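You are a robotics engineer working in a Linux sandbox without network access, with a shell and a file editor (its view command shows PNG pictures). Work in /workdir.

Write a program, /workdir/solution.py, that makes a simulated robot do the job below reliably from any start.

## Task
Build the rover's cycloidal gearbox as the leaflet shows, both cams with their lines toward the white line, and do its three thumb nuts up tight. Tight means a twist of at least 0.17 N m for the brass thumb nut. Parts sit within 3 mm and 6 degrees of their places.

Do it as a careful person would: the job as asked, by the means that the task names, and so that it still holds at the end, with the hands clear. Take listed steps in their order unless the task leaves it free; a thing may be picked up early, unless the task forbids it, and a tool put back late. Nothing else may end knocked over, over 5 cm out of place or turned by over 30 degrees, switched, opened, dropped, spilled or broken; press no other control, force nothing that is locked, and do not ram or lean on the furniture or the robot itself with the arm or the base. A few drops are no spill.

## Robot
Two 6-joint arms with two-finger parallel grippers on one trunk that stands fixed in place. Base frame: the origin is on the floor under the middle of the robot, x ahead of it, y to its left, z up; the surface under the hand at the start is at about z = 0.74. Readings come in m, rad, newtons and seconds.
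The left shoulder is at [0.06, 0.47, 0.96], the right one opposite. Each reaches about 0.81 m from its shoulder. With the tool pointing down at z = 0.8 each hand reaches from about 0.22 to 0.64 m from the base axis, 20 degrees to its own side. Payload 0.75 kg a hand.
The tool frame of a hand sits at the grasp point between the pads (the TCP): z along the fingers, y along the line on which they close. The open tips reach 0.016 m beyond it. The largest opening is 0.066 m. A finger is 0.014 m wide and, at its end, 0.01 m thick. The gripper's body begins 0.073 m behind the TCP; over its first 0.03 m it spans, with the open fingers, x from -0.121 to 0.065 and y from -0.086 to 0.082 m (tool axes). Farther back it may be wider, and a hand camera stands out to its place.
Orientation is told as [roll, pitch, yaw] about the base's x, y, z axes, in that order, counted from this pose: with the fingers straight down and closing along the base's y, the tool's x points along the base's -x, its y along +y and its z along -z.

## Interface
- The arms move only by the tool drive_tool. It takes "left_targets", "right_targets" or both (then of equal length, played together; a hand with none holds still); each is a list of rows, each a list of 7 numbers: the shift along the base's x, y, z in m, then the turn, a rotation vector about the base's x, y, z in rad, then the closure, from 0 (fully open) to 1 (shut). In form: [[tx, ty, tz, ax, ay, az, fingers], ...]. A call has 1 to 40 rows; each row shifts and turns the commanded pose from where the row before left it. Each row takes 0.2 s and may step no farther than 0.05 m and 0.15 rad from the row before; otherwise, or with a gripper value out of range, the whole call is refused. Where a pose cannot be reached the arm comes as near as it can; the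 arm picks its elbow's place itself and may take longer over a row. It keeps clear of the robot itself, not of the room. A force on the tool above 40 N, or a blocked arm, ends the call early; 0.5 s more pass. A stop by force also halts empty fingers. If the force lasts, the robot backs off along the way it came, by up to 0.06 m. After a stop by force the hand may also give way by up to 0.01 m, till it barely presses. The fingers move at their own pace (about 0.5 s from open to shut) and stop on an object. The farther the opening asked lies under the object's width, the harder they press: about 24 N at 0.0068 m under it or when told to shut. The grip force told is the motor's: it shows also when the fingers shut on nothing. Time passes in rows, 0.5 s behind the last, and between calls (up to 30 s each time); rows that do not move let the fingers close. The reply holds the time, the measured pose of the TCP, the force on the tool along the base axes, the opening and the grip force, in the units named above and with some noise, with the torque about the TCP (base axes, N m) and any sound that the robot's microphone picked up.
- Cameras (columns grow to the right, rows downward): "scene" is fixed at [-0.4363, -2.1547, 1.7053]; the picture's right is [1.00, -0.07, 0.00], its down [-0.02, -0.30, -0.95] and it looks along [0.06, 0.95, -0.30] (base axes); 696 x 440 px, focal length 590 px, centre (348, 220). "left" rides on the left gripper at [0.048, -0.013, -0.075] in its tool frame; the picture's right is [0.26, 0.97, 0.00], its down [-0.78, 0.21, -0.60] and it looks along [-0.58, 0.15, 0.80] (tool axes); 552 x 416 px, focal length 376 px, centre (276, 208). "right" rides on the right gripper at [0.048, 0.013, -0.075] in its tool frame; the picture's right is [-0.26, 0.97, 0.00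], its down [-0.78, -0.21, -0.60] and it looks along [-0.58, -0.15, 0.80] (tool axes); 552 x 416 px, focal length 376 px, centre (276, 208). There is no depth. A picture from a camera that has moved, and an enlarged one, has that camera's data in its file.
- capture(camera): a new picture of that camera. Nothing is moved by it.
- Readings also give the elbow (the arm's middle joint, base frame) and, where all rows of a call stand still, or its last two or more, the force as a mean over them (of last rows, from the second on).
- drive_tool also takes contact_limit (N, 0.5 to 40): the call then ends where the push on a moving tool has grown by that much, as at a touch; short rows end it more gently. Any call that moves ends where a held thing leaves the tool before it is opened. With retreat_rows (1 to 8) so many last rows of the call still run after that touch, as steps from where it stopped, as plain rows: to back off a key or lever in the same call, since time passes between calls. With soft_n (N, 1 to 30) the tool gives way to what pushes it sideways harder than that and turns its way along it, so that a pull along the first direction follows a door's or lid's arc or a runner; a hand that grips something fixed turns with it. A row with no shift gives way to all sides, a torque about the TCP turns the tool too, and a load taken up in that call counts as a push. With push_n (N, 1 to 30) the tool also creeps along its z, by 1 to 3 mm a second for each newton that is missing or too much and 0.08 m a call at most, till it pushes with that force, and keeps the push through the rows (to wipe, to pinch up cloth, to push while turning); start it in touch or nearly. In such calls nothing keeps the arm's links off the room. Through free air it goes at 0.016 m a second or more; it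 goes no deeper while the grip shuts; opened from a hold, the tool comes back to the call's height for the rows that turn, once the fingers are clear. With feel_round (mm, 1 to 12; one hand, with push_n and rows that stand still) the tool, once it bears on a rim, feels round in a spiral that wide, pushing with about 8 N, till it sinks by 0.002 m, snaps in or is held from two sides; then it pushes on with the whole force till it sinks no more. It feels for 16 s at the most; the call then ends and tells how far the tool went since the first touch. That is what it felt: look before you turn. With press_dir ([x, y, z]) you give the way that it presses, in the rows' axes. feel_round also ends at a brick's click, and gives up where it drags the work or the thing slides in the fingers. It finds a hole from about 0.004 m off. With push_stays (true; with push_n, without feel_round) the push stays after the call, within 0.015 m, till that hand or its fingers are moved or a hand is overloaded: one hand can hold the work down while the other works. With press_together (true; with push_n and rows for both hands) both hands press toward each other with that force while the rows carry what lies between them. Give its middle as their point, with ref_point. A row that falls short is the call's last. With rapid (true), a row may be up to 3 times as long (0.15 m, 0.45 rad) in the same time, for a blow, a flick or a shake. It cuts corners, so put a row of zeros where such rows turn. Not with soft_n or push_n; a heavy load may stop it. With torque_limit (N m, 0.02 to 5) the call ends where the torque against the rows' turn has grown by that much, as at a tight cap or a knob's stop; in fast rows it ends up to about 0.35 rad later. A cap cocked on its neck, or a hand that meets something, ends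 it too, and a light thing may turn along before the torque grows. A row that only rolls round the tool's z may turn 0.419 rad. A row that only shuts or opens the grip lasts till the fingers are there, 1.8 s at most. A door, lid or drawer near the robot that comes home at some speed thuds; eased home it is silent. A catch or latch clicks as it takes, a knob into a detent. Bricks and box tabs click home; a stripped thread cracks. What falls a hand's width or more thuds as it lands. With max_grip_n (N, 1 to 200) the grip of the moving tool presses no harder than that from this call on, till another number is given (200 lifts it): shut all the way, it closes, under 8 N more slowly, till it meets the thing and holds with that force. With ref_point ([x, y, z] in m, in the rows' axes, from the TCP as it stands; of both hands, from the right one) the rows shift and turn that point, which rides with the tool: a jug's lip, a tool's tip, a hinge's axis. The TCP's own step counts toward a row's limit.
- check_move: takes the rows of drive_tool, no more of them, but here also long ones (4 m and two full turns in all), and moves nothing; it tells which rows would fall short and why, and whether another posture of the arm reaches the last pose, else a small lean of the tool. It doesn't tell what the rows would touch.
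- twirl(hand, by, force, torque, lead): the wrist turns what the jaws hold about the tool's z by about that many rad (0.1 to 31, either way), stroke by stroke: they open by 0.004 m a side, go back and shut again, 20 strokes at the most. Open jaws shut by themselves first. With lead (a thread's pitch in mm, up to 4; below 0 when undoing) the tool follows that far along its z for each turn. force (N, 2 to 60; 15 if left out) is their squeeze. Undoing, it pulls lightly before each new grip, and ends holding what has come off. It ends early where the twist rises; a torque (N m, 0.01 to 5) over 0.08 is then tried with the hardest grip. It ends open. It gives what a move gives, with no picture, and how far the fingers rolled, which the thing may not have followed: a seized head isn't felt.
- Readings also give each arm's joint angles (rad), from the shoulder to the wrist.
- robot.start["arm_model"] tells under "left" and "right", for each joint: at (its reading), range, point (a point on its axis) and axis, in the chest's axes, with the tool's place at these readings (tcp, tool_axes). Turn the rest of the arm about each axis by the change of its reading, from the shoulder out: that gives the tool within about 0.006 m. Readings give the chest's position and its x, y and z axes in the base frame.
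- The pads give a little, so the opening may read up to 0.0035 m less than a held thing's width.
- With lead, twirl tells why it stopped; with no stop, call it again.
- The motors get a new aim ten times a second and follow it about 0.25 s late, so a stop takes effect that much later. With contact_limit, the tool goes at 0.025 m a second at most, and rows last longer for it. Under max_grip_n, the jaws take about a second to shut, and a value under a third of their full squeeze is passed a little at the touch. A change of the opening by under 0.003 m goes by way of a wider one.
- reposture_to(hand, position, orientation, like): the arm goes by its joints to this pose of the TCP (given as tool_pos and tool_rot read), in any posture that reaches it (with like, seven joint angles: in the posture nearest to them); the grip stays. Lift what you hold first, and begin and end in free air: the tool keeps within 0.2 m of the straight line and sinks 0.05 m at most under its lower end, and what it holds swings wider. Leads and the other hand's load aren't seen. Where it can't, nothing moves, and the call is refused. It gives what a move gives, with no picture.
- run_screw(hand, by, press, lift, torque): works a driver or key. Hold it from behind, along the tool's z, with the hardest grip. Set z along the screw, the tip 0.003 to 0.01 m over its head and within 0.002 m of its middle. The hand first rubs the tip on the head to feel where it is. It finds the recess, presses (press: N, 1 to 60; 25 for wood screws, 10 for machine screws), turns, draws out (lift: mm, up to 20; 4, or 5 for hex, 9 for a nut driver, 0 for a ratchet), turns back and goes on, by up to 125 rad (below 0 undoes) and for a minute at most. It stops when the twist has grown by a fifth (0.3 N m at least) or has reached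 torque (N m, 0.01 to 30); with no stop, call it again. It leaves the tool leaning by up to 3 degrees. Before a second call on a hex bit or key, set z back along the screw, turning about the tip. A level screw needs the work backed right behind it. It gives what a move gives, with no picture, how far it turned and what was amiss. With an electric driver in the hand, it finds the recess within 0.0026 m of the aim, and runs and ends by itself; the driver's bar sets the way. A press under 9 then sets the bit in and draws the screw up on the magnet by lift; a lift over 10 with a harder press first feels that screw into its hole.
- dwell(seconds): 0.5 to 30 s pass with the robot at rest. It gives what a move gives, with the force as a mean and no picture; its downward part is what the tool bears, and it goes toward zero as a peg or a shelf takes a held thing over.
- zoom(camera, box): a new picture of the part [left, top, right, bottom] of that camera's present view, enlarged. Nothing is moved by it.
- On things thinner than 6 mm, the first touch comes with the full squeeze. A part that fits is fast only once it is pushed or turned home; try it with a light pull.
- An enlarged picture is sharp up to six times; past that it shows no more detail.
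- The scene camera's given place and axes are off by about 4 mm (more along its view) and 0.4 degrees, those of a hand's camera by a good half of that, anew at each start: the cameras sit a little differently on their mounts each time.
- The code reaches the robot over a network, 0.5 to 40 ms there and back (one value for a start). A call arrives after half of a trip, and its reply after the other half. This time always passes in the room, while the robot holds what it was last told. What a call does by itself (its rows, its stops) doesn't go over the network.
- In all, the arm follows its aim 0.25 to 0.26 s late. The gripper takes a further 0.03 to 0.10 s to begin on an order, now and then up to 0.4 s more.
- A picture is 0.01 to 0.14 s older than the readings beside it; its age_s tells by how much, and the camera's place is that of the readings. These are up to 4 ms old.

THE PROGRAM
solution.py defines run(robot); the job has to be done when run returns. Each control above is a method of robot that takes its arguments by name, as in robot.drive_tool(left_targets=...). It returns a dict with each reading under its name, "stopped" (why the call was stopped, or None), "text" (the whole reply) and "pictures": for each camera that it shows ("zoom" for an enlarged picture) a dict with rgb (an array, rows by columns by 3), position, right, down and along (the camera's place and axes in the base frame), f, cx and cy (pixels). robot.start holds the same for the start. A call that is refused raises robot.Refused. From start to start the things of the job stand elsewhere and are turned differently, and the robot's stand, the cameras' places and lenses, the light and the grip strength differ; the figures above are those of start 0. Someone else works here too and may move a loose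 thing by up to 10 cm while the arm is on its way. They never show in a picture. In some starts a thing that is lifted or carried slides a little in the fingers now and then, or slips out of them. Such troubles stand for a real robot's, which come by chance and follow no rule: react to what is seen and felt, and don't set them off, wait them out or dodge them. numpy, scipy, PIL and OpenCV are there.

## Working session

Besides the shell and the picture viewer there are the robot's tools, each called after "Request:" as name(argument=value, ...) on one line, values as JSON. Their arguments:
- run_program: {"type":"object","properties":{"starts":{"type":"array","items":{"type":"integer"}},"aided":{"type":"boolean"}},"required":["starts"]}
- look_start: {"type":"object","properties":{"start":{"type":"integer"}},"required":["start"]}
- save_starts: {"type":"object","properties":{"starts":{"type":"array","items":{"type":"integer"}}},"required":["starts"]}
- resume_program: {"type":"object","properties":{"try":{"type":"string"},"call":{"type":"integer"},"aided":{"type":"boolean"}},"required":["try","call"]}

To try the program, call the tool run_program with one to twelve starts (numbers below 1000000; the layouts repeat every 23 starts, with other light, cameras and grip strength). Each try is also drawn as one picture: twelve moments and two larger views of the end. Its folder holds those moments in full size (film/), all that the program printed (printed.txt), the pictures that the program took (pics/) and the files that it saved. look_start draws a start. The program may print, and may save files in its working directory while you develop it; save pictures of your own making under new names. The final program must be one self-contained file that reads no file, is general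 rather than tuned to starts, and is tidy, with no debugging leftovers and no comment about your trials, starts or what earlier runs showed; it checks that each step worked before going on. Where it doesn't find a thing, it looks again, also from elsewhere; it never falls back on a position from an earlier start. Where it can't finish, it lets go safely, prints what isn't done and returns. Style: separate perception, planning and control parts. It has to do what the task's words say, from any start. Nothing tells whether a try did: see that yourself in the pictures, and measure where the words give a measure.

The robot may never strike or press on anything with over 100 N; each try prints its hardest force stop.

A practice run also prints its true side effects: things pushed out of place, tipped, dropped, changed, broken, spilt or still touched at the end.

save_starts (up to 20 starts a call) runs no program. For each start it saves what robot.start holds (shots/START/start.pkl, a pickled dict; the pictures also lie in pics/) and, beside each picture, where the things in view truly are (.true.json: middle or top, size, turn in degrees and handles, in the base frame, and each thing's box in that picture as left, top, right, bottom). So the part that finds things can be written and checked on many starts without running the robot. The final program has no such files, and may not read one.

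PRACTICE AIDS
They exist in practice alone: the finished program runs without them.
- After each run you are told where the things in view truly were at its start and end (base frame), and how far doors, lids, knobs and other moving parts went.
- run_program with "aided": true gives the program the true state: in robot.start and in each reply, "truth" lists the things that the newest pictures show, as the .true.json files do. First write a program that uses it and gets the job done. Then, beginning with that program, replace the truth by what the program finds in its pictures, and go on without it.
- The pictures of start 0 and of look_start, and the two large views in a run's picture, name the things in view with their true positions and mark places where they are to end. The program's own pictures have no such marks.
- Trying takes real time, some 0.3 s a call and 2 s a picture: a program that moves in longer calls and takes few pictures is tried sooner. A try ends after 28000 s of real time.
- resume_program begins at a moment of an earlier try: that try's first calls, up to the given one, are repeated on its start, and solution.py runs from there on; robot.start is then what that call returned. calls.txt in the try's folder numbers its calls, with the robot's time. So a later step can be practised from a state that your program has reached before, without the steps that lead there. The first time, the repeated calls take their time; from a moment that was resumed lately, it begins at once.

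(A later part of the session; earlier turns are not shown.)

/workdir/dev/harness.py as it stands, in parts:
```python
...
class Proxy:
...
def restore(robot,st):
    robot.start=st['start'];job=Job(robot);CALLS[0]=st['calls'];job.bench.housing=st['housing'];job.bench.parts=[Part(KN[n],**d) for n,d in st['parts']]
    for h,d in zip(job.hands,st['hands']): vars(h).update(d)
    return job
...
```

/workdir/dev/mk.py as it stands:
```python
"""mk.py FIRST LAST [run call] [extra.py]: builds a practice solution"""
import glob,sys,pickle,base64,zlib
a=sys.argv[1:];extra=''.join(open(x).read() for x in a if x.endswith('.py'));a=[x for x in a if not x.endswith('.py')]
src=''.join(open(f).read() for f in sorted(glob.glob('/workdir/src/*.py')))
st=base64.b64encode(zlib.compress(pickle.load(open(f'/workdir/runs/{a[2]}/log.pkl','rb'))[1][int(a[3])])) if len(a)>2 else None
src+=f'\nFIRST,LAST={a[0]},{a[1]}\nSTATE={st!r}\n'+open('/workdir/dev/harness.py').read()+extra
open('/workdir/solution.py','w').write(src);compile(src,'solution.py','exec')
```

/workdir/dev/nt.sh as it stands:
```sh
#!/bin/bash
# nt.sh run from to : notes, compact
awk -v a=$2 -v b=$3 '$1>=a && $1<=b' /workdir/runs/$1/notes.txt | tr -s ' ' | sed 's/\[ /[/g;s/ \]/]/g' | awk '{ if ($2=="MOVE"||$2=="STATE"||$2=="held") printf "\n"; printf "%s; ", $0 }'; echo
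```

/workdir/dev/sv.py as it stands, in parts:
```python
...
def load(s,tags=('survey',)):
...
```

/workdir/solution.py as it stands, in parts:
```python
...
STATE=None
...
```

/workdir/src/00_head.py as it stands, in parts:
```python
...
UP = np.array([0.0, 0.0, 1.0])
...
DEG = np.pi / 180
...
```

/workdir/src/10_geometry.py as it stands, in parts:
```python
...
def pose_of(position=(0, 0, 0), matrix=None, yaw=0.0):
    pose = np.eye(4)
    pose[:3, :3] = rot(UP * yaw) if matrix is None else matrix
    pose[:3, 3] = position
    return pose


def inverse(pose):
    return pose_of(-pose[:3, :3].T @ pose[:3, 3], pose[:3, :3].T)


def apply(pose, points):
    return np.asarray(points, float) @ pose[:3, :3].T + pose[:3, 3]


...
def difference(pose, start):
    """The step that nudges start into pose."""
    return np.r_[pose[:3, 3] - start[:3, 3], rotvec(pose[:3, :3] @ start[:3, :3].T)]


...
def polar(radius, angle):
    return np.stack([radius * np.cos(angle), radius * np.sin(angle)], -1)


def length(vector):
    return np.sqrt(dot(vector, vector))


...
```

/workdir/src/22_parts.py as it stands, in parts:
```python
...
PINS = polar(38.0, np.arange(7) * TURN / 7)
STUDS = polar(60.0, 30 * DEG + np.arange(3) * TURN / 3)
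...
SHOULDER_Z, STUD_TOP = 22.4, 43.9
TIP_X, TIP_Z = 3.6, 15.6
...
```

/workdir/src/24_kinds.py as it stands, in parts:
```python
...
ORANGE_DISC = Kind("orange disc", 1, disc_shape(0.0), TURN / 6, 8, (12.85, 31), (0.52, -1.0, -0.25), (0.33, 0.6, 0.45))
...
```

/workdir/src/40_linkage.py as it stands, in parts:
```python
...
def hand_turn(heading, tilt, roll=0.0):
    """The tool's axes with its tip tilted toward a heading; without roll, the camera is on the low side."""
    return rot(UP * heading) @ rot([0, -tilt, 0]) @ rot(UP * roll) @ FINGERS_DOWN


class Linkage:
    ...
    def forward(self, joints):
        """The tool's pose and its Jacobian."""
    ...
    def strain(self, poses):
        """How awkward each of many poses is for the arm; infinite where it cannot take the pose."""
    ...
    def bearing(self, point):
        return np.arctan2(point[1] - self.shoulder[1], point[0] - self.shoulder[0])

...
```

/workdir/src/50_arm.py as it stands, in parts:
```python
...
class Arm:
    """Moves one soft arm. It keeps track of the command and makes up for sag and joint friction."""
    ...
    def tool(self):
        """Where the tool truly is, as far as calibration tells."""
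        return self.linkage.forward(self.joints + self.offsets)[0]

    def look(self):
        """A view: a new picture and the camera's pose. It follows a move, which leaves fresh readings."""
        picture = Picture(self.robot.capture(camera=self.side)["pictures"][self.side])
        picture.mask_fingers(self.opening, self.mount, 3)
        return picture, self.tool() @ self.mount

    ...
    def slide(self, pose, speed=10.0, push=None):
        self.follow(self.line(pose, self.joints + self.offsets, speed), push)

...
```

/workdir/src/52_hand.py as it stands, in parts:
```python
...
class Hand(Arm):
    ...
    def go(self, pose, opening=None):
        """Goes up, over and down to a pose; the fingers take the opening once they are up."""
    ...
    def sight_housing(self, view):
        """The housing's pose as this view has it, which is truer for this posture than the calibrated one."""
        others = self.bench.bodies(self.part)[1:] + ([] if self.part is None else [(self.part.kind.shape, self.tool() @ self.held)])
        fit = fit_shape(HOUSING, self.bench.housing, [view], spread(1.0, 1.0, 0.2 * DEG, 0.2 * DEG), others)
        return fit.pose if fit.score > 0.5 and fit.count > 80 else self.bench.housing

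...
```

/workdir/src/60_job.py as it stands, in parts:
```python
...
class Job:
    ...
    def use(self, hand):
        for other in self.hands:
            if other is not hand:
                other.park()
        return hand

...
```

View /workdir/start0/pics/000_scene.png

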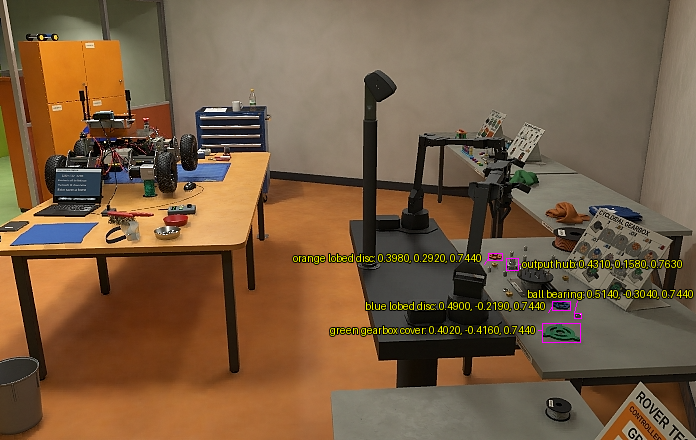

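```bash
cd /workdir; dev/nt.sh 019_start6 83 260 | cut -c1-900; ls runs/019_start6 runs/019_start6/pics | head -120 | tr '\n' ' '; cat dev/mont.py; cat dev/lib.py; cat dev/t9.py
```

```text
83 STATE; 
83 MOVE gold cam left tilt 6 cost 0.52 w 17.20 drop 0.00 seat [481. 127.]; 86 locate 0.97 270 [6.4 7.08 -0.13] 0.8; 88 locate 0.96 268 [-0.25 -0.15 -0.2] -0.4; 89 inch [-1.33 0.26 -0.78] [-0.1 0.61 -0.03]; 90 opening 0.00 15.70 29.60; 
91 held 0.99 169 [-0.5 0.04 0.39] [0.07 0.52 -0.06]; 
93 held 0.99 170 [-0.03 0.03 0.18] [0.32 -0.62 -0.18]; 93 housing [0.12 -0.45 0.34] [0.03 0.1 -0.08]; 94 inch [-0.32 -0.18 2.22] [-0.08 0.4 -0.]; 95 inch [-0.66 1.29 -4.37] [0.32 0.09 0.03]; 
96 held 1.00 170 [-0.14 -0.01 0.13] [0.05 -0.33 0.06]; 96 housing [0.04 -0.44 0.15] [0.02 0.03 -0.01]; 97 inch [0.6 0.25 -0.11] [-0.08 0.13 0.22]; 98 sink [0.53 -0.19 1.3]; 99 opening 19.70 19.60 0.00; 101 housing [0.33 -0.37 0.26] [-0.02 0.06 -0.01]; 101 INSPECT gold cam 0.98 110 [-0.04 0.12 -0.22] [-0.83 -1.66 0.03]; 
101 STATE 1; 
101 MOVE ball bearing left tilt 6 cost 0.38 w 25.10 drop 0.00 seat [376. 221.]; 104 locate 0.93 569 [4.11 5.88 -0.01] 15.6; 106 locate 0.96 568 [0.33 -0.21 -0.08] 3.2; 107 inch [0.27 0.27 1.] [0.17 -0.02 -0.13]; 108 opening 0.00 23.60 29.70; 
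109 held 0.92 460 [0.27 0.03 0.24] [0.35 0.4 -0.04]; 
111 held 0.98 462 [-0.03 0.03 0.2] [-0. -0.13 -0.]; 111 housing [0.25 0.18 0.39] [-0.02 0.03 -0.06]; 112 inch [-0.35 0.12 -4.41] [0.31 -0.16 -0.02]; 112 sink [-0.35 0.12 0.59]; 113 opening 27.60 27.40 0.10; 115 housing [0.24 0.04 0.01] [0. 0.05 -0.02]; 115 INSPECT ball bearing 0.97 459 [0.29 -0.09 -0.6] [0.04 0.16 2.87]; 
115 STATE 2; 
115 MOVE orange disc right tilt 18 cost 2.88 w 64.20 drop 0.00 seat [233. -21.]; 118 locate 0.98 709 [4.28 2.84 0.02] 0.1; 120 locate 0.98 818 [-0.38 0.13 0.13] 0.0; 121 inch [1.02 1.35 0.35] [0.63 -0.04 -0.03]; 122 opening 0.00 62.30 30.00; 
123 held 0.98 781 [0.24 -0.03 -0.12] [0.13 -0.16 -0.12]; 
125 held 0.99 782 [0.08 0. -0.09] [0.01 0.07 0.02]; 125 housing [0.1 -0.2 0.19] [0.03 0.01 0.09]; 126 inch [0.12 2.59 11.17] [-0.25 -0.37 0.19]; 127 inch [-0.1 -0.1 4.27] [-0. -0. 0.11]; 
128 held 0.99 782 [0.01 0. -0.01] [-0.01 0.02 0.]; 128 housing [0.12 -0.28 0.21] [0.01 0.01 0.07]; 129 inch [0.48 2.21 10.26] [-0.1 0.19 0.31]; 130 inch [-0.1 0.04 3.37] [0.11 0. 0.17]; 
131 held 0.99 782 [-0. 0. 0.] [0. -0.01 0.]; 131 housing [0.04 -0.02 0.15] [0.07 -0. 0.08]; 132 inch [0.72 2.4 10.32] [-0.26 0.42 0.25]; 133 inch [-0.14 -0.12 3.52] [-0.06 0.11 0.09]; 
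134 held 0.99 781 [0. 0. -0.01] [-0.01 -0. -0.]; 134 housing [-0. -0.02 0.22] [0.02 0.04 0.06]; 135 inch [0.89 2.41 10.52] [0.89 -0.47 0.05]; 136 inch [0.2 0. 3.72] [0. -0. 0.11]; 
137 held 0.99 782 [-0.01 -0. 0.01] [0.01 0. -0.]; 137 housing [-0. -0.05 0.22] [0.01 0.03 -0.]; 138 inch [0.8 -0.41 2.85] [-0.09 0.16 0.03]; 139 inch [-1.32 -1.62 -3.88] [-0.41 0.32 0.1]; 
140 held 0.95 783 [0.02 0. -0.04] [0. -0.15 -0.02]; 140 housing [-0.07 -0.15 0.05] [0. 0.02 0.]; 141 inch [1.61 -0.24 2.76] [0.36 -0.1 -0.15]; 142 inch [-0.37 0.19 -3.44] [-0.06 0.22 -0.21]; 
143 held 0.97 783 [-0.01 -0. 0.01] [-0. -0.04 0.01]; 143 housing [-0.05 0.02 0.18] [0.09 0.07 0.06]; 144 inch [1.19 -1.3 2.03] [0.42 0.23 0.42]; 145 inch [-0.32 -0.07 0.39] [-0.22 -0.28 0.31]; 146 inch [0.16 -1.06 -4.19] [-0.23 0.1 -0.13]; 
147 held 0.96 794 [-0.41 0.03 -0.13] [0.03 -4.87 -0.04]; 147 housing [0.08 -0.28 -0.04] [0.06 0.03 0.08]; 148 inch [-1.11 -1.02 3.27] [-0.03 -0.11 0.56]; 149 inch [-0.52 -0.45 -3.64] [-0.17 0.05 -0.22]; 
150 held 0.94 794 [-0.12 -0.02 0.17] [-0.05 -0.53 -0.01]; 150 housing [0.02 0.03 0.06] [0.1 -0.08 0.01]; 151 inch [-0.47 -2.11 0.2] [-0.24 0.21 0.08]; 152 inch [-0.04 -0.03 -2.4] [-0.05 -0.17 0.3]; 152 sink [0.03 -1.63 0.8]; 153 opening 66.00 66.10 0.00; 155 housing [0.23 0.05 0.22] [0.08 0.02 0.06]; 155 INSPECT orange disc 0.99 650 [0.92 -0.07 -0.33] [0.1 0.18 0.42]; 
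155 STATE 3; 
155 MOVE red cam right tilt 6 cost 0.65 w 17.20 drop 0.00 seat [236. -152.]; 157 locate 0.96 249 [-0.16 1.2 -0.11] 2.5; 159 locate 0.96 249 [-0.01 -0.18 -0.17] -0.3; 160 inch [-0.42 -0.64 -0.29] [0.45 -0.16 -0.01]; 161 opening 0.00 15.80 30.00; 
162 held 0.98 168 [0.41 -0.27 0.36] [0.15 0.44 0.39]; 
164 held 0.96 170 [0.09 -0.03 0.02] [0.01 -0.13 0.43]; 164 housing [0.43 0.6 0.04] [0.07 -0.05 -0.01]; 165 inch [0.34 -0.06 1.97] [-0.29 0.87 0.25]; 166 inch [1. 1.56 2.01] [0.21 -0.34 -0.04]; 167 inch [-0.58 -1.31 -5.02] [-0.36 0.25 -0.07]; 
168 held 0.96 170 [0.01 0.01 0.03] [-0.03 0.08 0.31]; 168 housing [0.27 0.12 -0.14] [-0.01 0.06 0.]; 169 inch [-0.05 0.97 -2.56] [0.13 0.25 0.01]; 170 sink [-0.42 0.64 0.64]; 171 opening 19.70 19.80 0.00; 173 housing [0.2 0.25 0.33] [0.01 0.08 -0.04]; 173 INSPECT red cam 0.94 200 [-0.34 0.09 -0.73] [0.5 -0.97 1.34]; 
173 STATE 4; 
173 MOVE ball bearing left tilt 6 cost 0.35 w 25.10 drop 0.00 seat [346. 169.]; 176 locate 0.94 569 [4.96 4.41 -0.04] 12.0; 178 locate 0.96 569 [-0.42 0.35 -0.01] -18.4; 179 inch [0.75 -0.48 -0.31] [-0.65 0.11 -0.]; 180 opening 0.00 23.60 29.80; 
181 held 0.95 455 [0.46 0.15 0.25] [0.36 0.32 -0.04]; 
183 held 0.96 456 [0.04 -0.01 0.13] [0.12 -0.05 -0.01]; 183 housing [0.09 -0.01 -0.05] [0.05 0.04 0.01]; 184 inch [-0.09 0.63 -3.15] [0.61 -0.45 -0.22]; 184 sink [-0.09 0.63 1.85]; 185 opening 27.60 27.50 0.00; 187 housing [0.18 -0.14 0.42] [-0.05 0.1 0.04]; 187 INSPECT ball bearing 0.95 456 [-0.12 0.14 -0.87] [-0.09 -0.39 -0.72]; 
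187 STATE 5; 
187 MOVE blue disc right tilt 6 cost 2.10 w 56.00 drop 1.50 seat [480. -145.]; 190 locate 0.98 867 [-0.1 -0.79 -0.18] -0.1; 192 locate 0.99 822 [-0.36 -0.17 -0.25] -0.0; 193 inch [1.15 1.61 0.5] [1.31 -0.47 -0.06]; 194 inch [0.07 0.4 -1.1] [0.93 -0.23 0.02]; 195 inch [0.18 0.07 -2.05] [0.82 -0.25 0.01]; 196 opening 0.00 56.60 30.10; 
197 held 0.99 801 [-0.19 -0.18 -0.1] [0.19 -0.08 0.04]; 
199 held 0.99 801 [0.02 0.01 -0.04] [0.02 0.03 0.04]; 199 housing [0.06 0.2 0.18] [0.01 -0. -0.01]; 200 inch [1.21 2.61 5.58] [-0.25 -0.39 0.18]; 201 inch [0.34 0.47 -1.52] [0.23 -0.11 -0.01]; 
202 held 0.98 800 [-0.01 0.01 0.01] [0.03 -0.06 0.03]; 202 housing [-0.15 -0.02 0.09] [0.03 0. 0.02]; 203 inch [2.59 2.9 5.47] [-0.38 -0.42 0.23]; 204 inch [0.15 0.65 -1.33] [0.18 -0.17 -0.02]; 
205 held 0.98 799 [-0.01 0. 0.01] [0.01 -0.05 0.02]; 205 housing [0.06 0.12 0.17] [0.02 -0.02 0.07]; 206 inch [2.66 2.55 5.18] [0.67 -0.97 -0.2]; 207 inch [-1.06 -0.24 -1.92] [-0.12 0.17 -0.04]; 
208 held 0.98 799 [-0.01 0.01 0.01] [-0.03 -0.06 -0.]; 208 housing [-0.1 0.32 0.21] [-0.02 0.03 0.02]; 209 inch [1.02 0.45 5.03] [0.36 -0.53 0.07]; 210 inch [-0.54 -0.4 -1.96] [-0. 0.11 -0.05]; 
211 held 0.98 799 [-0.01 0.01 0.01] [-0.01 -0.04 0.01]; 211 housing [0.11 0.2 0.19] [0.12 0.01 -0.01]; 212 inch [2.04 1.57 5.14] [0.77 -0.54 0.07]; 213 inch [-0.26 -0.28 -1.96] [0.06 -0.11 -0.02]; 
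214 held 0.98 800 [-0.02 -0. 0.01] [-0. -0.07 0.01]; 214 housing [0.1 0.15 0.21] [0.04 -0.06 -0.01]; 215 inch [0.22 0.44 4.92] [0.58 -0.47 0.07]; 216 inch [0.07 -0.1 -1.58] [-0. 0.11 0.01]; 
217 held 0.99 800 [-0.01 0. 0.01] [-0.01 -0.03 0.]; 217 housing [0.27 0.22 0.07] [0.05 -0.01 -0.01]; 218 inch [0.65 1.53 5.45] [1.05 -0.45 0.01]; 219 inch [0.24 0.25 -1.65] [0.17 -0.11 -0.07]; 
220 held 0.98 799 [-0. 0.01 -0.] [0.03 -0.02 0.02]; 220 housing [0.02 0.03 0.21] [0.1 -0.03 -0.01]; 221 inch [1.59 1.91 5.01] [0.8 -0.63 0.03]; 222 inch [0.14 0.24 -1.89] [0.12 -0.11 -0.01]; 
223 held 0.98 800 [-0.02 0. 0.01] [-0.01 -0.06 0.01]; 223 housing [-0.12 -0.04 0.23] [0.08 -0.05 0.03]; 224 inch [0.6 0.58 4.78] [0.77 -0.83 0.08]; 225 inch [-0.14 0.43 -2.12] [0.11 0.12 -0.1]; 
226 held 0.98 800 [-0.01 0. 0.01] [0.01 -0.04 0.02]; 226 housing [0.15 -0.14 0.18] [0.01 0.01 -0.]; 227 inch [1.3 0.73 4.82] [1.11 -0.67 -0.01]; 228 inch [-0.27 0. -1.68] [0. -0.11 -0.01]; 
229 held 0.99 800 [-0.01 0. 0.01] [-0. -0.02 0.]; 229 housing [-0.01 -0.04 0.28] [0.05 -0.05 0.02]; 230 inch [0.31 0.39 4.51] [0.87 -0.95 0.04]; 231 inch [0.96 0.67 -2.29] [0.23 -0.17 -0.02]; 
232 held 0.98 800 [-0.01 0.01 0.01] [-0. -0.03 0.01]; 232 housing [0.12 -0.03 0.17] [0.08 -0.03 0.01]; 233 inch [-0.34 -0.05 5.21] [0.28 -0.12 0.09]; 234 inch [-0.17 -0.08 -1.79] [0.06 -0.11 -0.07]; 
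235 held 0.98 800 [-0. 0.01 -0.] [0.02 -0.02 0.01]; 235 housing [0.03 0.18 0.14] [0.04 -0.03 -0.03]; 236 inch [2.08 2.4 5.04] [0.64 -0.65 0.11]; 237 inch [0.14 0.34 -1.86] [0.12 -0.11 -0.01]; 
238 held 0.98 800 [-0.01 0. -0.] [-0.01 -0.04 -0.]; 238 housing [0.19 0.07 0.18] [0.06 0.02 -0.]; 239 inch [0.4 0.69 4.91] [0.26 -1.05 0.23]; 240 inch [1.29 0.54 -1.59] [0.12 -0.28 0.03]; 
241 held 0.98 800 [-0.02 -0. 0.02] [-0. -0.04 -0.01]; 241 housing [0.26 0.02 0.24] [0.04 -0.05 0.04]; 242 inch [1.79 1.9 5.14] [1.01 -0.6 0.05]; 243 inch [-0.1 0.77 -1.26] [0.23 0.01 -0.12]; 
244 held 0.98 801 [-0.02 0. 0.] [-0. -0.03 -0.]; 244 housing [0.24 0.13 0.1] [0.05 0.01 -0.01]; 245 inch [1.94 2.56 4.87] [0.46 -0.9 0.2]; 246 inch [0.55 0.22 -1.73] [0.06 -0.17 -0.02]; 
runs/019_start6: calls.txt film film.png log.pkl notes.txt pics printed.txt solution.py  runs/019_start6/pics: 000_left.json 000_left.png 000_right.json 000_right.png 000_scene.json 000_scene.png 004_left.json 004_left.png 007_left.json 007_left.png 009_left.json 009_left.png 012_left.json 012_left.png 015_left.json 015_left.png 017_left.json 017_left.png 020_left.json 020_left.png 022_left.json 022_left.png 025_left.json 025_left.png 028_left.json 028_left.png 031_left.json 031_left.png 033_left.json 033_left.png 036_left.json 036_left.png 038_left.json 038_left.png 041_left.json 041_left.png 043_left.json 043_left.png 046_left.json 046_left.png 048_left.json 048_left.png 051_left.json 051_left.png 053_left.json 053_left.png 057_right.json 057_right.png 059_right.json 059_right.png 062_right.json 062_right.png 064_right.json 064_right.png 067_right.json 067_right.png 069_right.json 069_right.png 072_right.json 072_right.png 074_right.json 074_right.png 077_right.json 077_right.png 079_right.json 079_right.png 082_right.json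 082_right.png 084_right.json 084_right.png 086_right.json 086_right.png 089_right.json 089_right.png 091_right.json 091_right.png 093_right.json 093_right.png 096_right.json 096_right.png 098_right.json 098_right.png 100_right.json 100_right.png 102_right.json 102_right.png 106_left.json 106_left.png 109_left.json 109_left.png 112_left.json 112_left.png 114_left.json 114_left.png 118_left.json 118_left.png 123_left.json 123_left.png 127_left.json 127_left.png 129_left.json 129_left.png 132_left.json 132_left.png 135_left.json 135_left.png 139_left.json 139_left.png 143_right.json import sys,numpy as np
from PIL import Image, ImageDraw
def mont(files,out,cols=2,scale=1.0,flip=False,gain=1.0,label=True):
    ims=[Image.open(f).convert('RGB') if isinstance(f,str) else Image.fromarray(f) for f in files]
    if flip: ims=[i.rotate(180) for i in ims]
    w,h=int(ims[0].width*scale),int(ims[0].height*scale)
    o=Image.new('RGB',(w*cols,h*((len(ims)+cols-1)//cols)))
    for k,i in enumerate(ims):
        i=i.resize((w,h),Image.LANCZOS)
        if gain!=1: i=i.point(lambda v:min(255,int(255*(v/255)**(1/gain))))
        if label: ImageDraw.Draw(i).text((3,2),files[k].split('/')[-1][:-4] if isinstance(files[k],str) else str(k),fill=(255,255,0))
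        o.paste(i,(w*(k%cols),h*(k//cols)))
    o.save(out)
if __name__=='__main__':
    mont(sys.argv[4:],'/workdir/pics/a.png',int(sys.argv[1]),float(sys.argv[2]),gain=float(sys.argv[3]))
import glob,pickle,sys,os
from PIL import Image
sys.path.insert(0,'/workdir/dev')
from mont import mont
for _f in sorted(glob.glob('/workdir/src/*.py')): exec(compile(open(_f).read(),_f,'exec'))
np.set_printoptions(precision=2,suppress=True,linewidth=170)
from sv import *
KN={k.name:k for k in KINDS}
for s in map(int,sys.argv[1:]):
    _,_,arms=load(s,());parts,H=pickle.load(open(f'lay{s}.pkl','rb'));b=Bench();b.housing=H;b.parts=[Part(KN[n],P) for n,P in parts];pl=Planner(list(arms.values()),b);t0=time.time();txt=''
    for seat in sum(STEPS,[]):
        txt+=' '+seat.kind.name[:3]
        for k in range(3):
            try: m=pl.next_move(seat,k==0)
            except Trouble as e: txt+='!!';m=None;break
            tilt=np.arcsin(m.grip.pose[2,0])/DEG
            txt+='%s%s%d/%.1f'%('>' if k else ':',m.arm.side[0],round(-tilt),m.cost)+('d%.0f'%m.drop if m.drop and seat.kind is not ROLLER else '')+('w%d'%m.grip.width if seat.kind in(ORANGE_DISC,BLUE_DISC,COVER) else '')
            m.part.pose=m.goal
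            if m.seat: m.part.placed=True;break
        if m is None: p=b.loose(seat.kind)[0];p.pose=H@seat.pose;p.placed=True
    print(s,np.round(H[:2,3],-1),'%.0fs'%(time.time()-t0),txt,flush=True)
```

```bash
cd /workdir; cat dev/sv.py; cat > dev/c1.py <<'E'
from lib import *
L,states=pickle.load(open('/workdir/runs/019_start6/log.pkl','rb'))
st=pickle.loads(states[83])
class R: start=st['start']
for c in R.start['pictures'].values(): c['rgb']=None
arms={s:Arm(R,s) for s in('left','right')}
H=st['housing'];op=None
calls={e[1]:e for e in L if e[0]=='call'}
for e in L:
    if e[0]=='follow' and (126<=e[1]<=152 or 200<=e[1]<=230):
        a=arms[e[2]];T=a.linkage.forward(e[4])[0];goal=a.linkage.forward(e[3][-1])[0]
        if goal[2,3]>T[2,3]-0.5: continue
        op=calls[e[1]][4][e[2]+'_gripper_width']*1000
        P=apply(inverse(T)@H,np.c_[PINS,np.full(7,21)])
        S=apply(inverse(T)@H,np.c_[STUDS,np.full(3,44)])
        Q=np.c_[P[:,0]-TIP_X,abs(P[:,1])-op/2,TIP_Z-P[:,2]]
        k=np.argsort(abs(Q[:,0]))[:2]
        print(e[1],'short %.1f'%(T[2,3]-goal[2,3]),' '.join(str(Q[j].round(1))+('+' if P[j,1]>0 else '-') for j in k), np.array(calls[e[1]][4][e[2]+'_force']))
E
cd dev; python c1.py
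```

```text
from lib import *
import json,time
class R: pass
def load(s,tags=('survey',)):
    d=f'/workdir/runs/014_start{s}';out,values,start=pickle.load(open(d+'/log.pkl','rb'));r=R();r.start=start
    arms={h:Arm(r,h) for h in('left','right')}
    for n,a in enumerate(arms.values()): a.offsets=values[12*n:][:6];a.mount=nudged(a.given_mount,values[12*n+6:][:6])
    files=[f for f in sorted(glob.glob(d+'/pics/*.png')) if not f.split('/')[-1].startswith('000')];views=[]
    for (tag,side,q,w,meta),f in zip(out,files):
        if tag in tags:
            a=arms[side];a.joints=q;p=Picture({**meta,'rgb':np.array(Image.open(f).convert('RGB'))});p.mask_fingers(w,a.mount,3);views.append((p,a.tool()@a.mount))
    return views,pose_of((*values[24:26],PLATE_Z),yaw=values[26]),arms
def truth(s):
    th={}
    for c in('scene','left','right'):
        for t in json.load(open(f'/workdir/shots/{s}/pics/000_{c}.true.json'))['things']: th[(t['name'],tuple(t['centre']))]=t
    return [(k[0],np.array(k[1])*1000,t['yaw']) for k,t in th.items()]
def ortho(views,z=748,cell=1.):
    x,y=np.meshgrid(np.arange(900,150,-cell),np.arange(620,-620,-cell),indexing='ij');P=np.dstack([x,y,np.full_like(x,z)]);best=np.zeros(x.shape);im=np.zeros(x.shape+(3,),np.uint8);n=np.zeros(x.shape)
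    for p,c in views:
        L=apply(inverse(c),P);u=p.project(L);ok=p.shows(u)&(L[...,2]>20);q=ok/length(L);m=q>best;im[m]=p.colours(u)[m];best[m]=q[m];n+=ok&(length(L)<450)
    return im,n
if __name__=='__main__':
    ims=[]
    for s in map(int,sys.argv[1:]):
        v,H,_=load(s);im,n=ortho(v);im[n==0]//=3;ims.append(im)
    mont(ims,'/workdir/pics/a.png',1,label=False)
126 short 11.2 [-8.3  5.7 -1.3]- [-8.9  6.  -0.4]+ [ -8.6 -12.2   8.6]
127 short 4.3 [-8.3  5.8 -1.4]- [-9.   5.8 -0.6]+ [-1.  -0.3  2.9]
129 short 10.2 [-9.7  5.4 -0.5]- [-10.1   6.3  -0.3]+ [-2.6 -3.6  7.8]
130 short 3.4 [-9.5  5.5 -0.5]- [-10.2   6.2  -0.4]+ [1.8 2.2 3.9]
132 short 10.3 [-9.7  5.4 -0.3]- [-10.1   6.4  -0.4]+ [-11.  -12.5   8. ]
133 short 3.5 [-9.8  5.5 -0.4]- [-10.2   6.3  -0.7]+ [ -8.2 -10.2   2. ]
135 short 10.5 [-9.9  5.1 -1.4]- [-10.2   6.4  -0.3]+ [-1.7 -3.5  7.8]
136 short 3.7 [-9.7  5.  -1.6]- [-10.3   6.5  -0.5]+ [-4.7 -5.6  3.5]
138 short 2.8 [15.  -1.9 15.5]+ [15.  -1.5 15.2]- [-1.4  0.1 -0.2]
141 short 2.8 [-15.2   6.9   6.3]+ [15.3 -2.9 15.6]- [2.3 2.8 5.7]
144 short 2.0 [-14.8   5.7   6.6]- [15.3 -1.6 16.6]+ [-0.4 -2.7  0.7]
148 short 3.3 [-14.6   8.3   6.8]- [-15.4   3.3   7.2]+ [ -8.  -10.    2.8]
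200 short 5.6 [-2.7  7.6 -0.1]- [-3.   9.9 -0.8]+ [-3.3 -6.   1.4]
203 short 5.5 [-3.2  6.8  0.1]- [-3.7 10.7 -0.7]+ [3.2 3.9 2.4]
206 short 5.2 [-4.3  7.2 -0.2]- [-4.3 10.4 -0.2]+ [3.9 4.6 1.5]
209 short 5.1 [-6.3  9.3 -0. ]- [-6.5  8.2 -0.6]+ [1.  2.  3.5]
212 short 5.2 [-5.2  8.5 -0.1]- [-5.5  9.1 -0.6]+ [-2.5 -2.3  1.4]
215 short 4.9 [-6.7  9.7 -0.1]- [-7.   7.9 -0.6]+ [ -8.2 -11.5   2. ]
218 short 5.5 [-4.4  9.3 -0.2]- [-4.6  8.3 -0.8]+ [ -8.2 -10.8   1.6]
221 short 5.0 [-5.7  8.7 -0.1]- [-5.9  8.9 -0.5]+ [ 0.1 -1.1  2.2]
224 short 4.8 [-6.3  8.8 -0.1]- [-6.7  8.7 -0.2]+ [ -8.7 -12.3  -0.4]
227 short 4.8 [-6.   9.4  0. ]- [-6.2  8.2 -0.4]+ [7.1 7.7 5.8]
230 short 4.5 [-7.4  9.3 -0.1]- [-7.8  8.3 -0.1]+ [ -9.  -11.6  -0.1]
```

```bash
cd /workdir; cat > dev/x8.py <<'E'
def run(robot):
    robot=Proxy(robot)
    job=restore(robot,pickle.loads(zlib.decompress(base64.b64decode(STATE))))
    h=job.use(job.hands[1]);H=job.bench.housing
    studs=apply(H,np.c_[STUDS,np.full(3,STUD_TOP)]);S=min(studs,key=lambda s:length(s-h.linkage.shoulder))
    R=hand_turn(h.linkage.bearing(S),0)
    def at(p): return pose_of(S-R@np.array([p[0],p[1]+10,16-p[2]]),R)
    def where():
        q=apply(inverse(h.tool()),S);return np.array([q[0],q[1]-h.opening/2,16-q[2]])
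    h.go(at((0,20,-15)),20);v=h.look();Hs=h.sight_housing(v);print('h',difference(Hs,H)[:3],h.opening)
    for name,p0,p1 in (('y',(0,21,0),(0,3,0)),('+x',(21,3,0),(3,3,0)),('-x',(-21,3,0),(-3,3,0))):
        h.slide(at(np.add(p0,(0,0,-8))),10)
        for d in (2.5,6,11,16,20):
            h.slide(at(np.add(p0,(0,0,d))),10);h.slide(at(np.add(p1,(0,0,d))),3,0);print(name,where().round(1),end='; ')
            h.slide(at(np.add(p0,(0,0,d))),10,0)
        h.slide(at(np.add(p0,(0,0,-8))),10);print()
    for x,y in ((0,5),(0,10),(0,1),(6,5),(-6,5)):
        h.slide(at((x,y,-8)),10);h.slide(at((x,y,6)),3,0);print('z',where().round(1),end='; ');h.slide(at((x,y,-8)),10,0)
E
python dev/mk.py 0 0 019_start6 83 dev/x8.py
```

```text
(no output)
```

Request:
resume_program(try="019_start6", call=83)

```text
start 6: the program ran to its end; ended at 286 s after 68 calls; force stops 0; side effects: none; picture: runs/020_start6/film.png
truly, at the start (base frame, m): ball bearing middle [0.382, 0.226, 0.744], turned 31.0 degrees; orange lobed disc middle [0.236, -0.019, 0.744], turned 8.0 degrees; red cam middle [0.235, -0.152, 0.744], turned -43.0 degrees; ball bearing middle [0.351, 0.173, 0.744], turned -103.0 degrees; blue lobed disc middle [0.479, -0.147, 0.744], turned -53.0 degrees; white roller middle [0.268, 0.318, 0.751], turned -163.0 degrees; white roller middle [0.397, 0.274, 0.751], turned 4.0 degrees; white roller middle [0.513, 0.293, 0.751], turned 148.0 degrees; white roller middle [0.387, 0.363, 0.751], turned -27.0 degrees; output hub middle [0.533, 0.044, 0.763], turned -148.0 degrees; green gearbox cover middle [0.395, -0.323, 0.744], turned -25.0 degrees; brass thumb nut middle [0.278, 0.052, 0.748], turned -142.0 degrees; brass thumb nut middle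 [0.332, 0.291, 0.748], turned -104.0 degrees; brass thumb nut middle [0.285, -0.091, 0.748], turned -63.0 degrees; gearbox leaflet middle [0.696, -0.005, 0.873], turned -94.0 degrees
truly, at the end (base frame, m): gold cam middle [0.487, 0.133, 0.744], turned 136.0 degrees; ball bearing middle [0.382, 0.226, 0.744], turned 31.0 degrees; ball bearing middle [0.351, 0.173, 0.744], turned -103.0 degrees; white roller middle [0.268, 0.318, 0.751], turned -163.0 degrees; white roller middle [0.397, 0.274, 0.751], turned 4.0 degrees; white roller middle [0.513, 0.293, 0.751], turned 148.0 degrees; white roller middle [0.543, 0.189, 0.751], turned -11.0 degrees; white roller middle [0.387, 0.363, 0.751], turned -27.0 degrees; output hub middle [0.533, 0.044, 0.763], turned -148.0 degrees; green gearbox cover middle [0.395, -0.323, 0.744], turned -25.0 degrees; brass thumb nut middle [0.278, 0.052, 0.748], turned -142.0 degrees; brass thumb nut middle [0.332, 0.291, 0.748], turned -104.0 degrees; gearbox leaflet middle [0.696, -0.005, 0.873], turned -94.0 degrees
h [ 0.03  0.08 -0.05] 19.8
y [-0.1 12.5  2.7]; y [ 0.7 12.6  6.6]; y [ 1.8 12.8 10.1]; y [-1.8 12.6 18. ]; y [-1.4 12.6 21.2]; 
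+x [9.6 3.9 5.4]; +x [9.8 2.5 7.5]; +x [ 9.6  3.1 14.6]; +x [ 9.7  3.3 17.3]; +x [12.   3.1 22.2]; 
-x [-8.4  3.4  2.1]; -x [-9.4  3.3  5.4]; -x [-9.3  4.  10.2]; -x [-9.2  3.1 16.4]; -x [-8.9  3.2 20.9]; 
z [1.4 5.7 1.8]; z [ 0.3 10.7  1.8]; z [ 1.4 -0.3  1.8]; z [8.  5.7 2. ]; z [-5.5  5.1  1.6];
```

```bash
cd /workdir
python - <<'E'
import json
for t in json.load(open('/workdir/shots/6/pics/000_scene.true.json'))['things'][:4]: print(t)
import glob
for f in glob.glob('/workdir/shots/*/pics/*.true.json'):
    for t in json.load(open(f))['things']:
        if t.get('handles'): print(f,t['name'],t['handles']);break
E
cd dev; python - <<'E'
from lib import *
s=ORANGE_DISC.shape;P=s.points[(s.points[:,2]==0)&(length(s.points[:,:2])>26.5)]
for lab,Q in (('valley',P[:,[1,0]]),('lobe',P[:,:2])):
    Q=Q[Q[:,1]>0];Q=Q[np.argsort(Q[:,0])];print(lab,[round(np.interp(x,Q[:,0],Q[:,1]),1) for x in range(0,21,2)])
E
```

```text
{'name': 'ball bearing', 'centre': [0.382, 0.226, 0.744], 'size': [0.025, 0.025, 0.008], 'yaw': 31.0, 'tilt': 0, 'foot_top_z': [0.74, 0.748]}
{'name': 'orange lobed disc', 'centre': [0.236, -0.019, 0.744], 'size': [0.058, 0.064, 0.008], 'yaw': 8.0, 'tilt': 0, 'foot_top_z': [0.74, 0.748]}
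{'name': 'red cam', 'centre': [0.235, -0.152, 0.744], 'size': [0.017, 0.017, 0.008], 'yaw': -43.0, 'tilt': 0, 'foot_top_z': [0.74, 0.748]}
{'name': 'ball bearing', 'centre': [0.351, 0.173, 0.744], 'size': [0.025, 0.025, 0.008], 'yaw': -103.0, 'tilt': 0, 'foot_top_z': [0.74, 0.748]}
valley [np.float64(27.1), np.float64(27.3), np.float64(27.7), np.float64(28.3), np.float64(28.9), np.float64(29.2), np.float64(29.2), np.float64(28.7), np.float64(27.8), np.float64(26.4), np.float64(23.8)]
lobe [np.float64(32.1), np.float64(31.9), np.float64(31.3), np.float64(30.3), np.float64(28.6), np.float64(26.4), np.float64(24.5), np.float64(23.2), np.float64(22.4), np.float64(21.8), np.float64(21.4)]
```

```bash
cd /workdir; cat > dev/x8.py <<'E'
def run(robot):
    robot=Proxy(robot)
    job=restore(robot,pickle.loads(zlib.decompress(base64.b64decode(STATE))))
    H=job.bench.housing
    for name,ang,side in (('y',300,1),('+x',300,1),('-x',225,0)):
        h=job.use(job.hands[side])
        out=H[:3,:3]@np.r_[polar(1,ang*DEG),0];S=H[:3,3]+69*out
        if name=='-x': out=H[:3,:3]@np.r_[polar(1,120*DEG),0];S=H[:3,3]+69*out
        n={'y':[0,1,0],'+x':[1,0,0],'-x':[-1,0,0]}[name]
        Rs=[hand_turn(a,0) for a in np.arange(0,360,1)*DEG];R=min(Rs,key=lambda R:(R@n)@out)
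        def at(s,d): return pose_of(S+s*out-UP*(d-16),R)
        print(name,h.linkage.strain(at(45,-10)),h.linkage.strain(at(5,40)))
        if not np.isfinite(h.linkage.strain(at(45,-10))): continue
        h.go(at(45,-10),0)
        for d in (12,22,26,30,35,40,44):
            h.slide(at(38,d),10);h.slide(at(6 if d>25 else 1,d),4,0);T=h.tool();print('%.1f@%.1f'%(length(T[:2,3]-H[:2,3])-69,H[2,3]-T[2,3]+16),end='; ')
            h.slide(at(38,d),10,0)
        h.slide(at(45,-10),10);print()
E
python dev/mk.py 0 0 019_start6 83 dev/x8.py
```

```text
(no output)
```

Request:
resume_program(try="019_start6", call=83)

```text
start 6: the program ran to its end; ended at 274 s after 48 calls; force stops 0; side effects: none; picture: runs/021_start6/film.png
truly, at the start (base frame, m): ball bearing middle [0.382, 0.226, 0.744], turned 31.0 degrees; orange lobed disc middle [0.236, -0.019, 0.744], turned 8.0 degrees; red cam middle [0.235, -0.152, 0.744], turned -43.0 degrees; ball bearing middle [0.351, 0.173, 0.744], turned -103.0 degrees; blue lobed disc middle [0.479, -0.147, 0.744], turned -53.0 degrees; white roller middle [0.268, 0.318, 0.751], turned -163.0 degrees; white roller middle [0.397, 0.274, 0.751], turned 4.0 degrees; white roller middle [0.513, 0.293, 0.751], turned 148.0 degrees; white roller middle [0.387, 0.363, 0.751], turned -27.0 degrees; output hub middle [0.533, 0.044, 0.763], turned -148.0 degrees; green gearbox cover middle [0.395, -0.323, 0.744], turned -25.0 degrees; brass thumb nut middle [0.278, 0.052, 0.748], turned -142.0 degrees; brass thumb nut middle [0.332, 0.291, 0.748], turned -104.0 degrees; brass thumb nut middle [0.285, -0.091, 0.748], turned -63.0 degrees; gearbox leaflet middle [0.696, -0.005, 0.873], turned -94.0 degrees
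truly, at the end (base frame, m): ball bearing middle [0.382, 0.226, 0.744], turned 31.0 degrees; white roller middle [0.397, 0.274, 0.751], turned 4.0 degrees; white roller middle [0.387, 0.363, 0.751], turned -27.0 degrees; output hub middle [0.533, 0.044, 0.763], turned -148.0 degrees; green gearbox cover middle [0.395, -0.323, 0.744], turned -25.0 degrees; brass thumb nut middle [0.332, 0.291, 0.748], turned -104.0 degrees
y 0.0927789776822689 0.0861752380606179
7.6@12.1; 7.7@21.6; 8.2@25.3; 8.0@29.7; 14.7@35.3; 22.8@41.8; 23.1@45.2; 
+x 0.2315108442392772 0.24528396218358015
5.9@12.3; 5.8@21.3; 6.8@25.3; 6.6@27.9; 7.4@34.8; 13.9@40.4; 13.7@44.1; 
-x inf 0.5400952037186832
```

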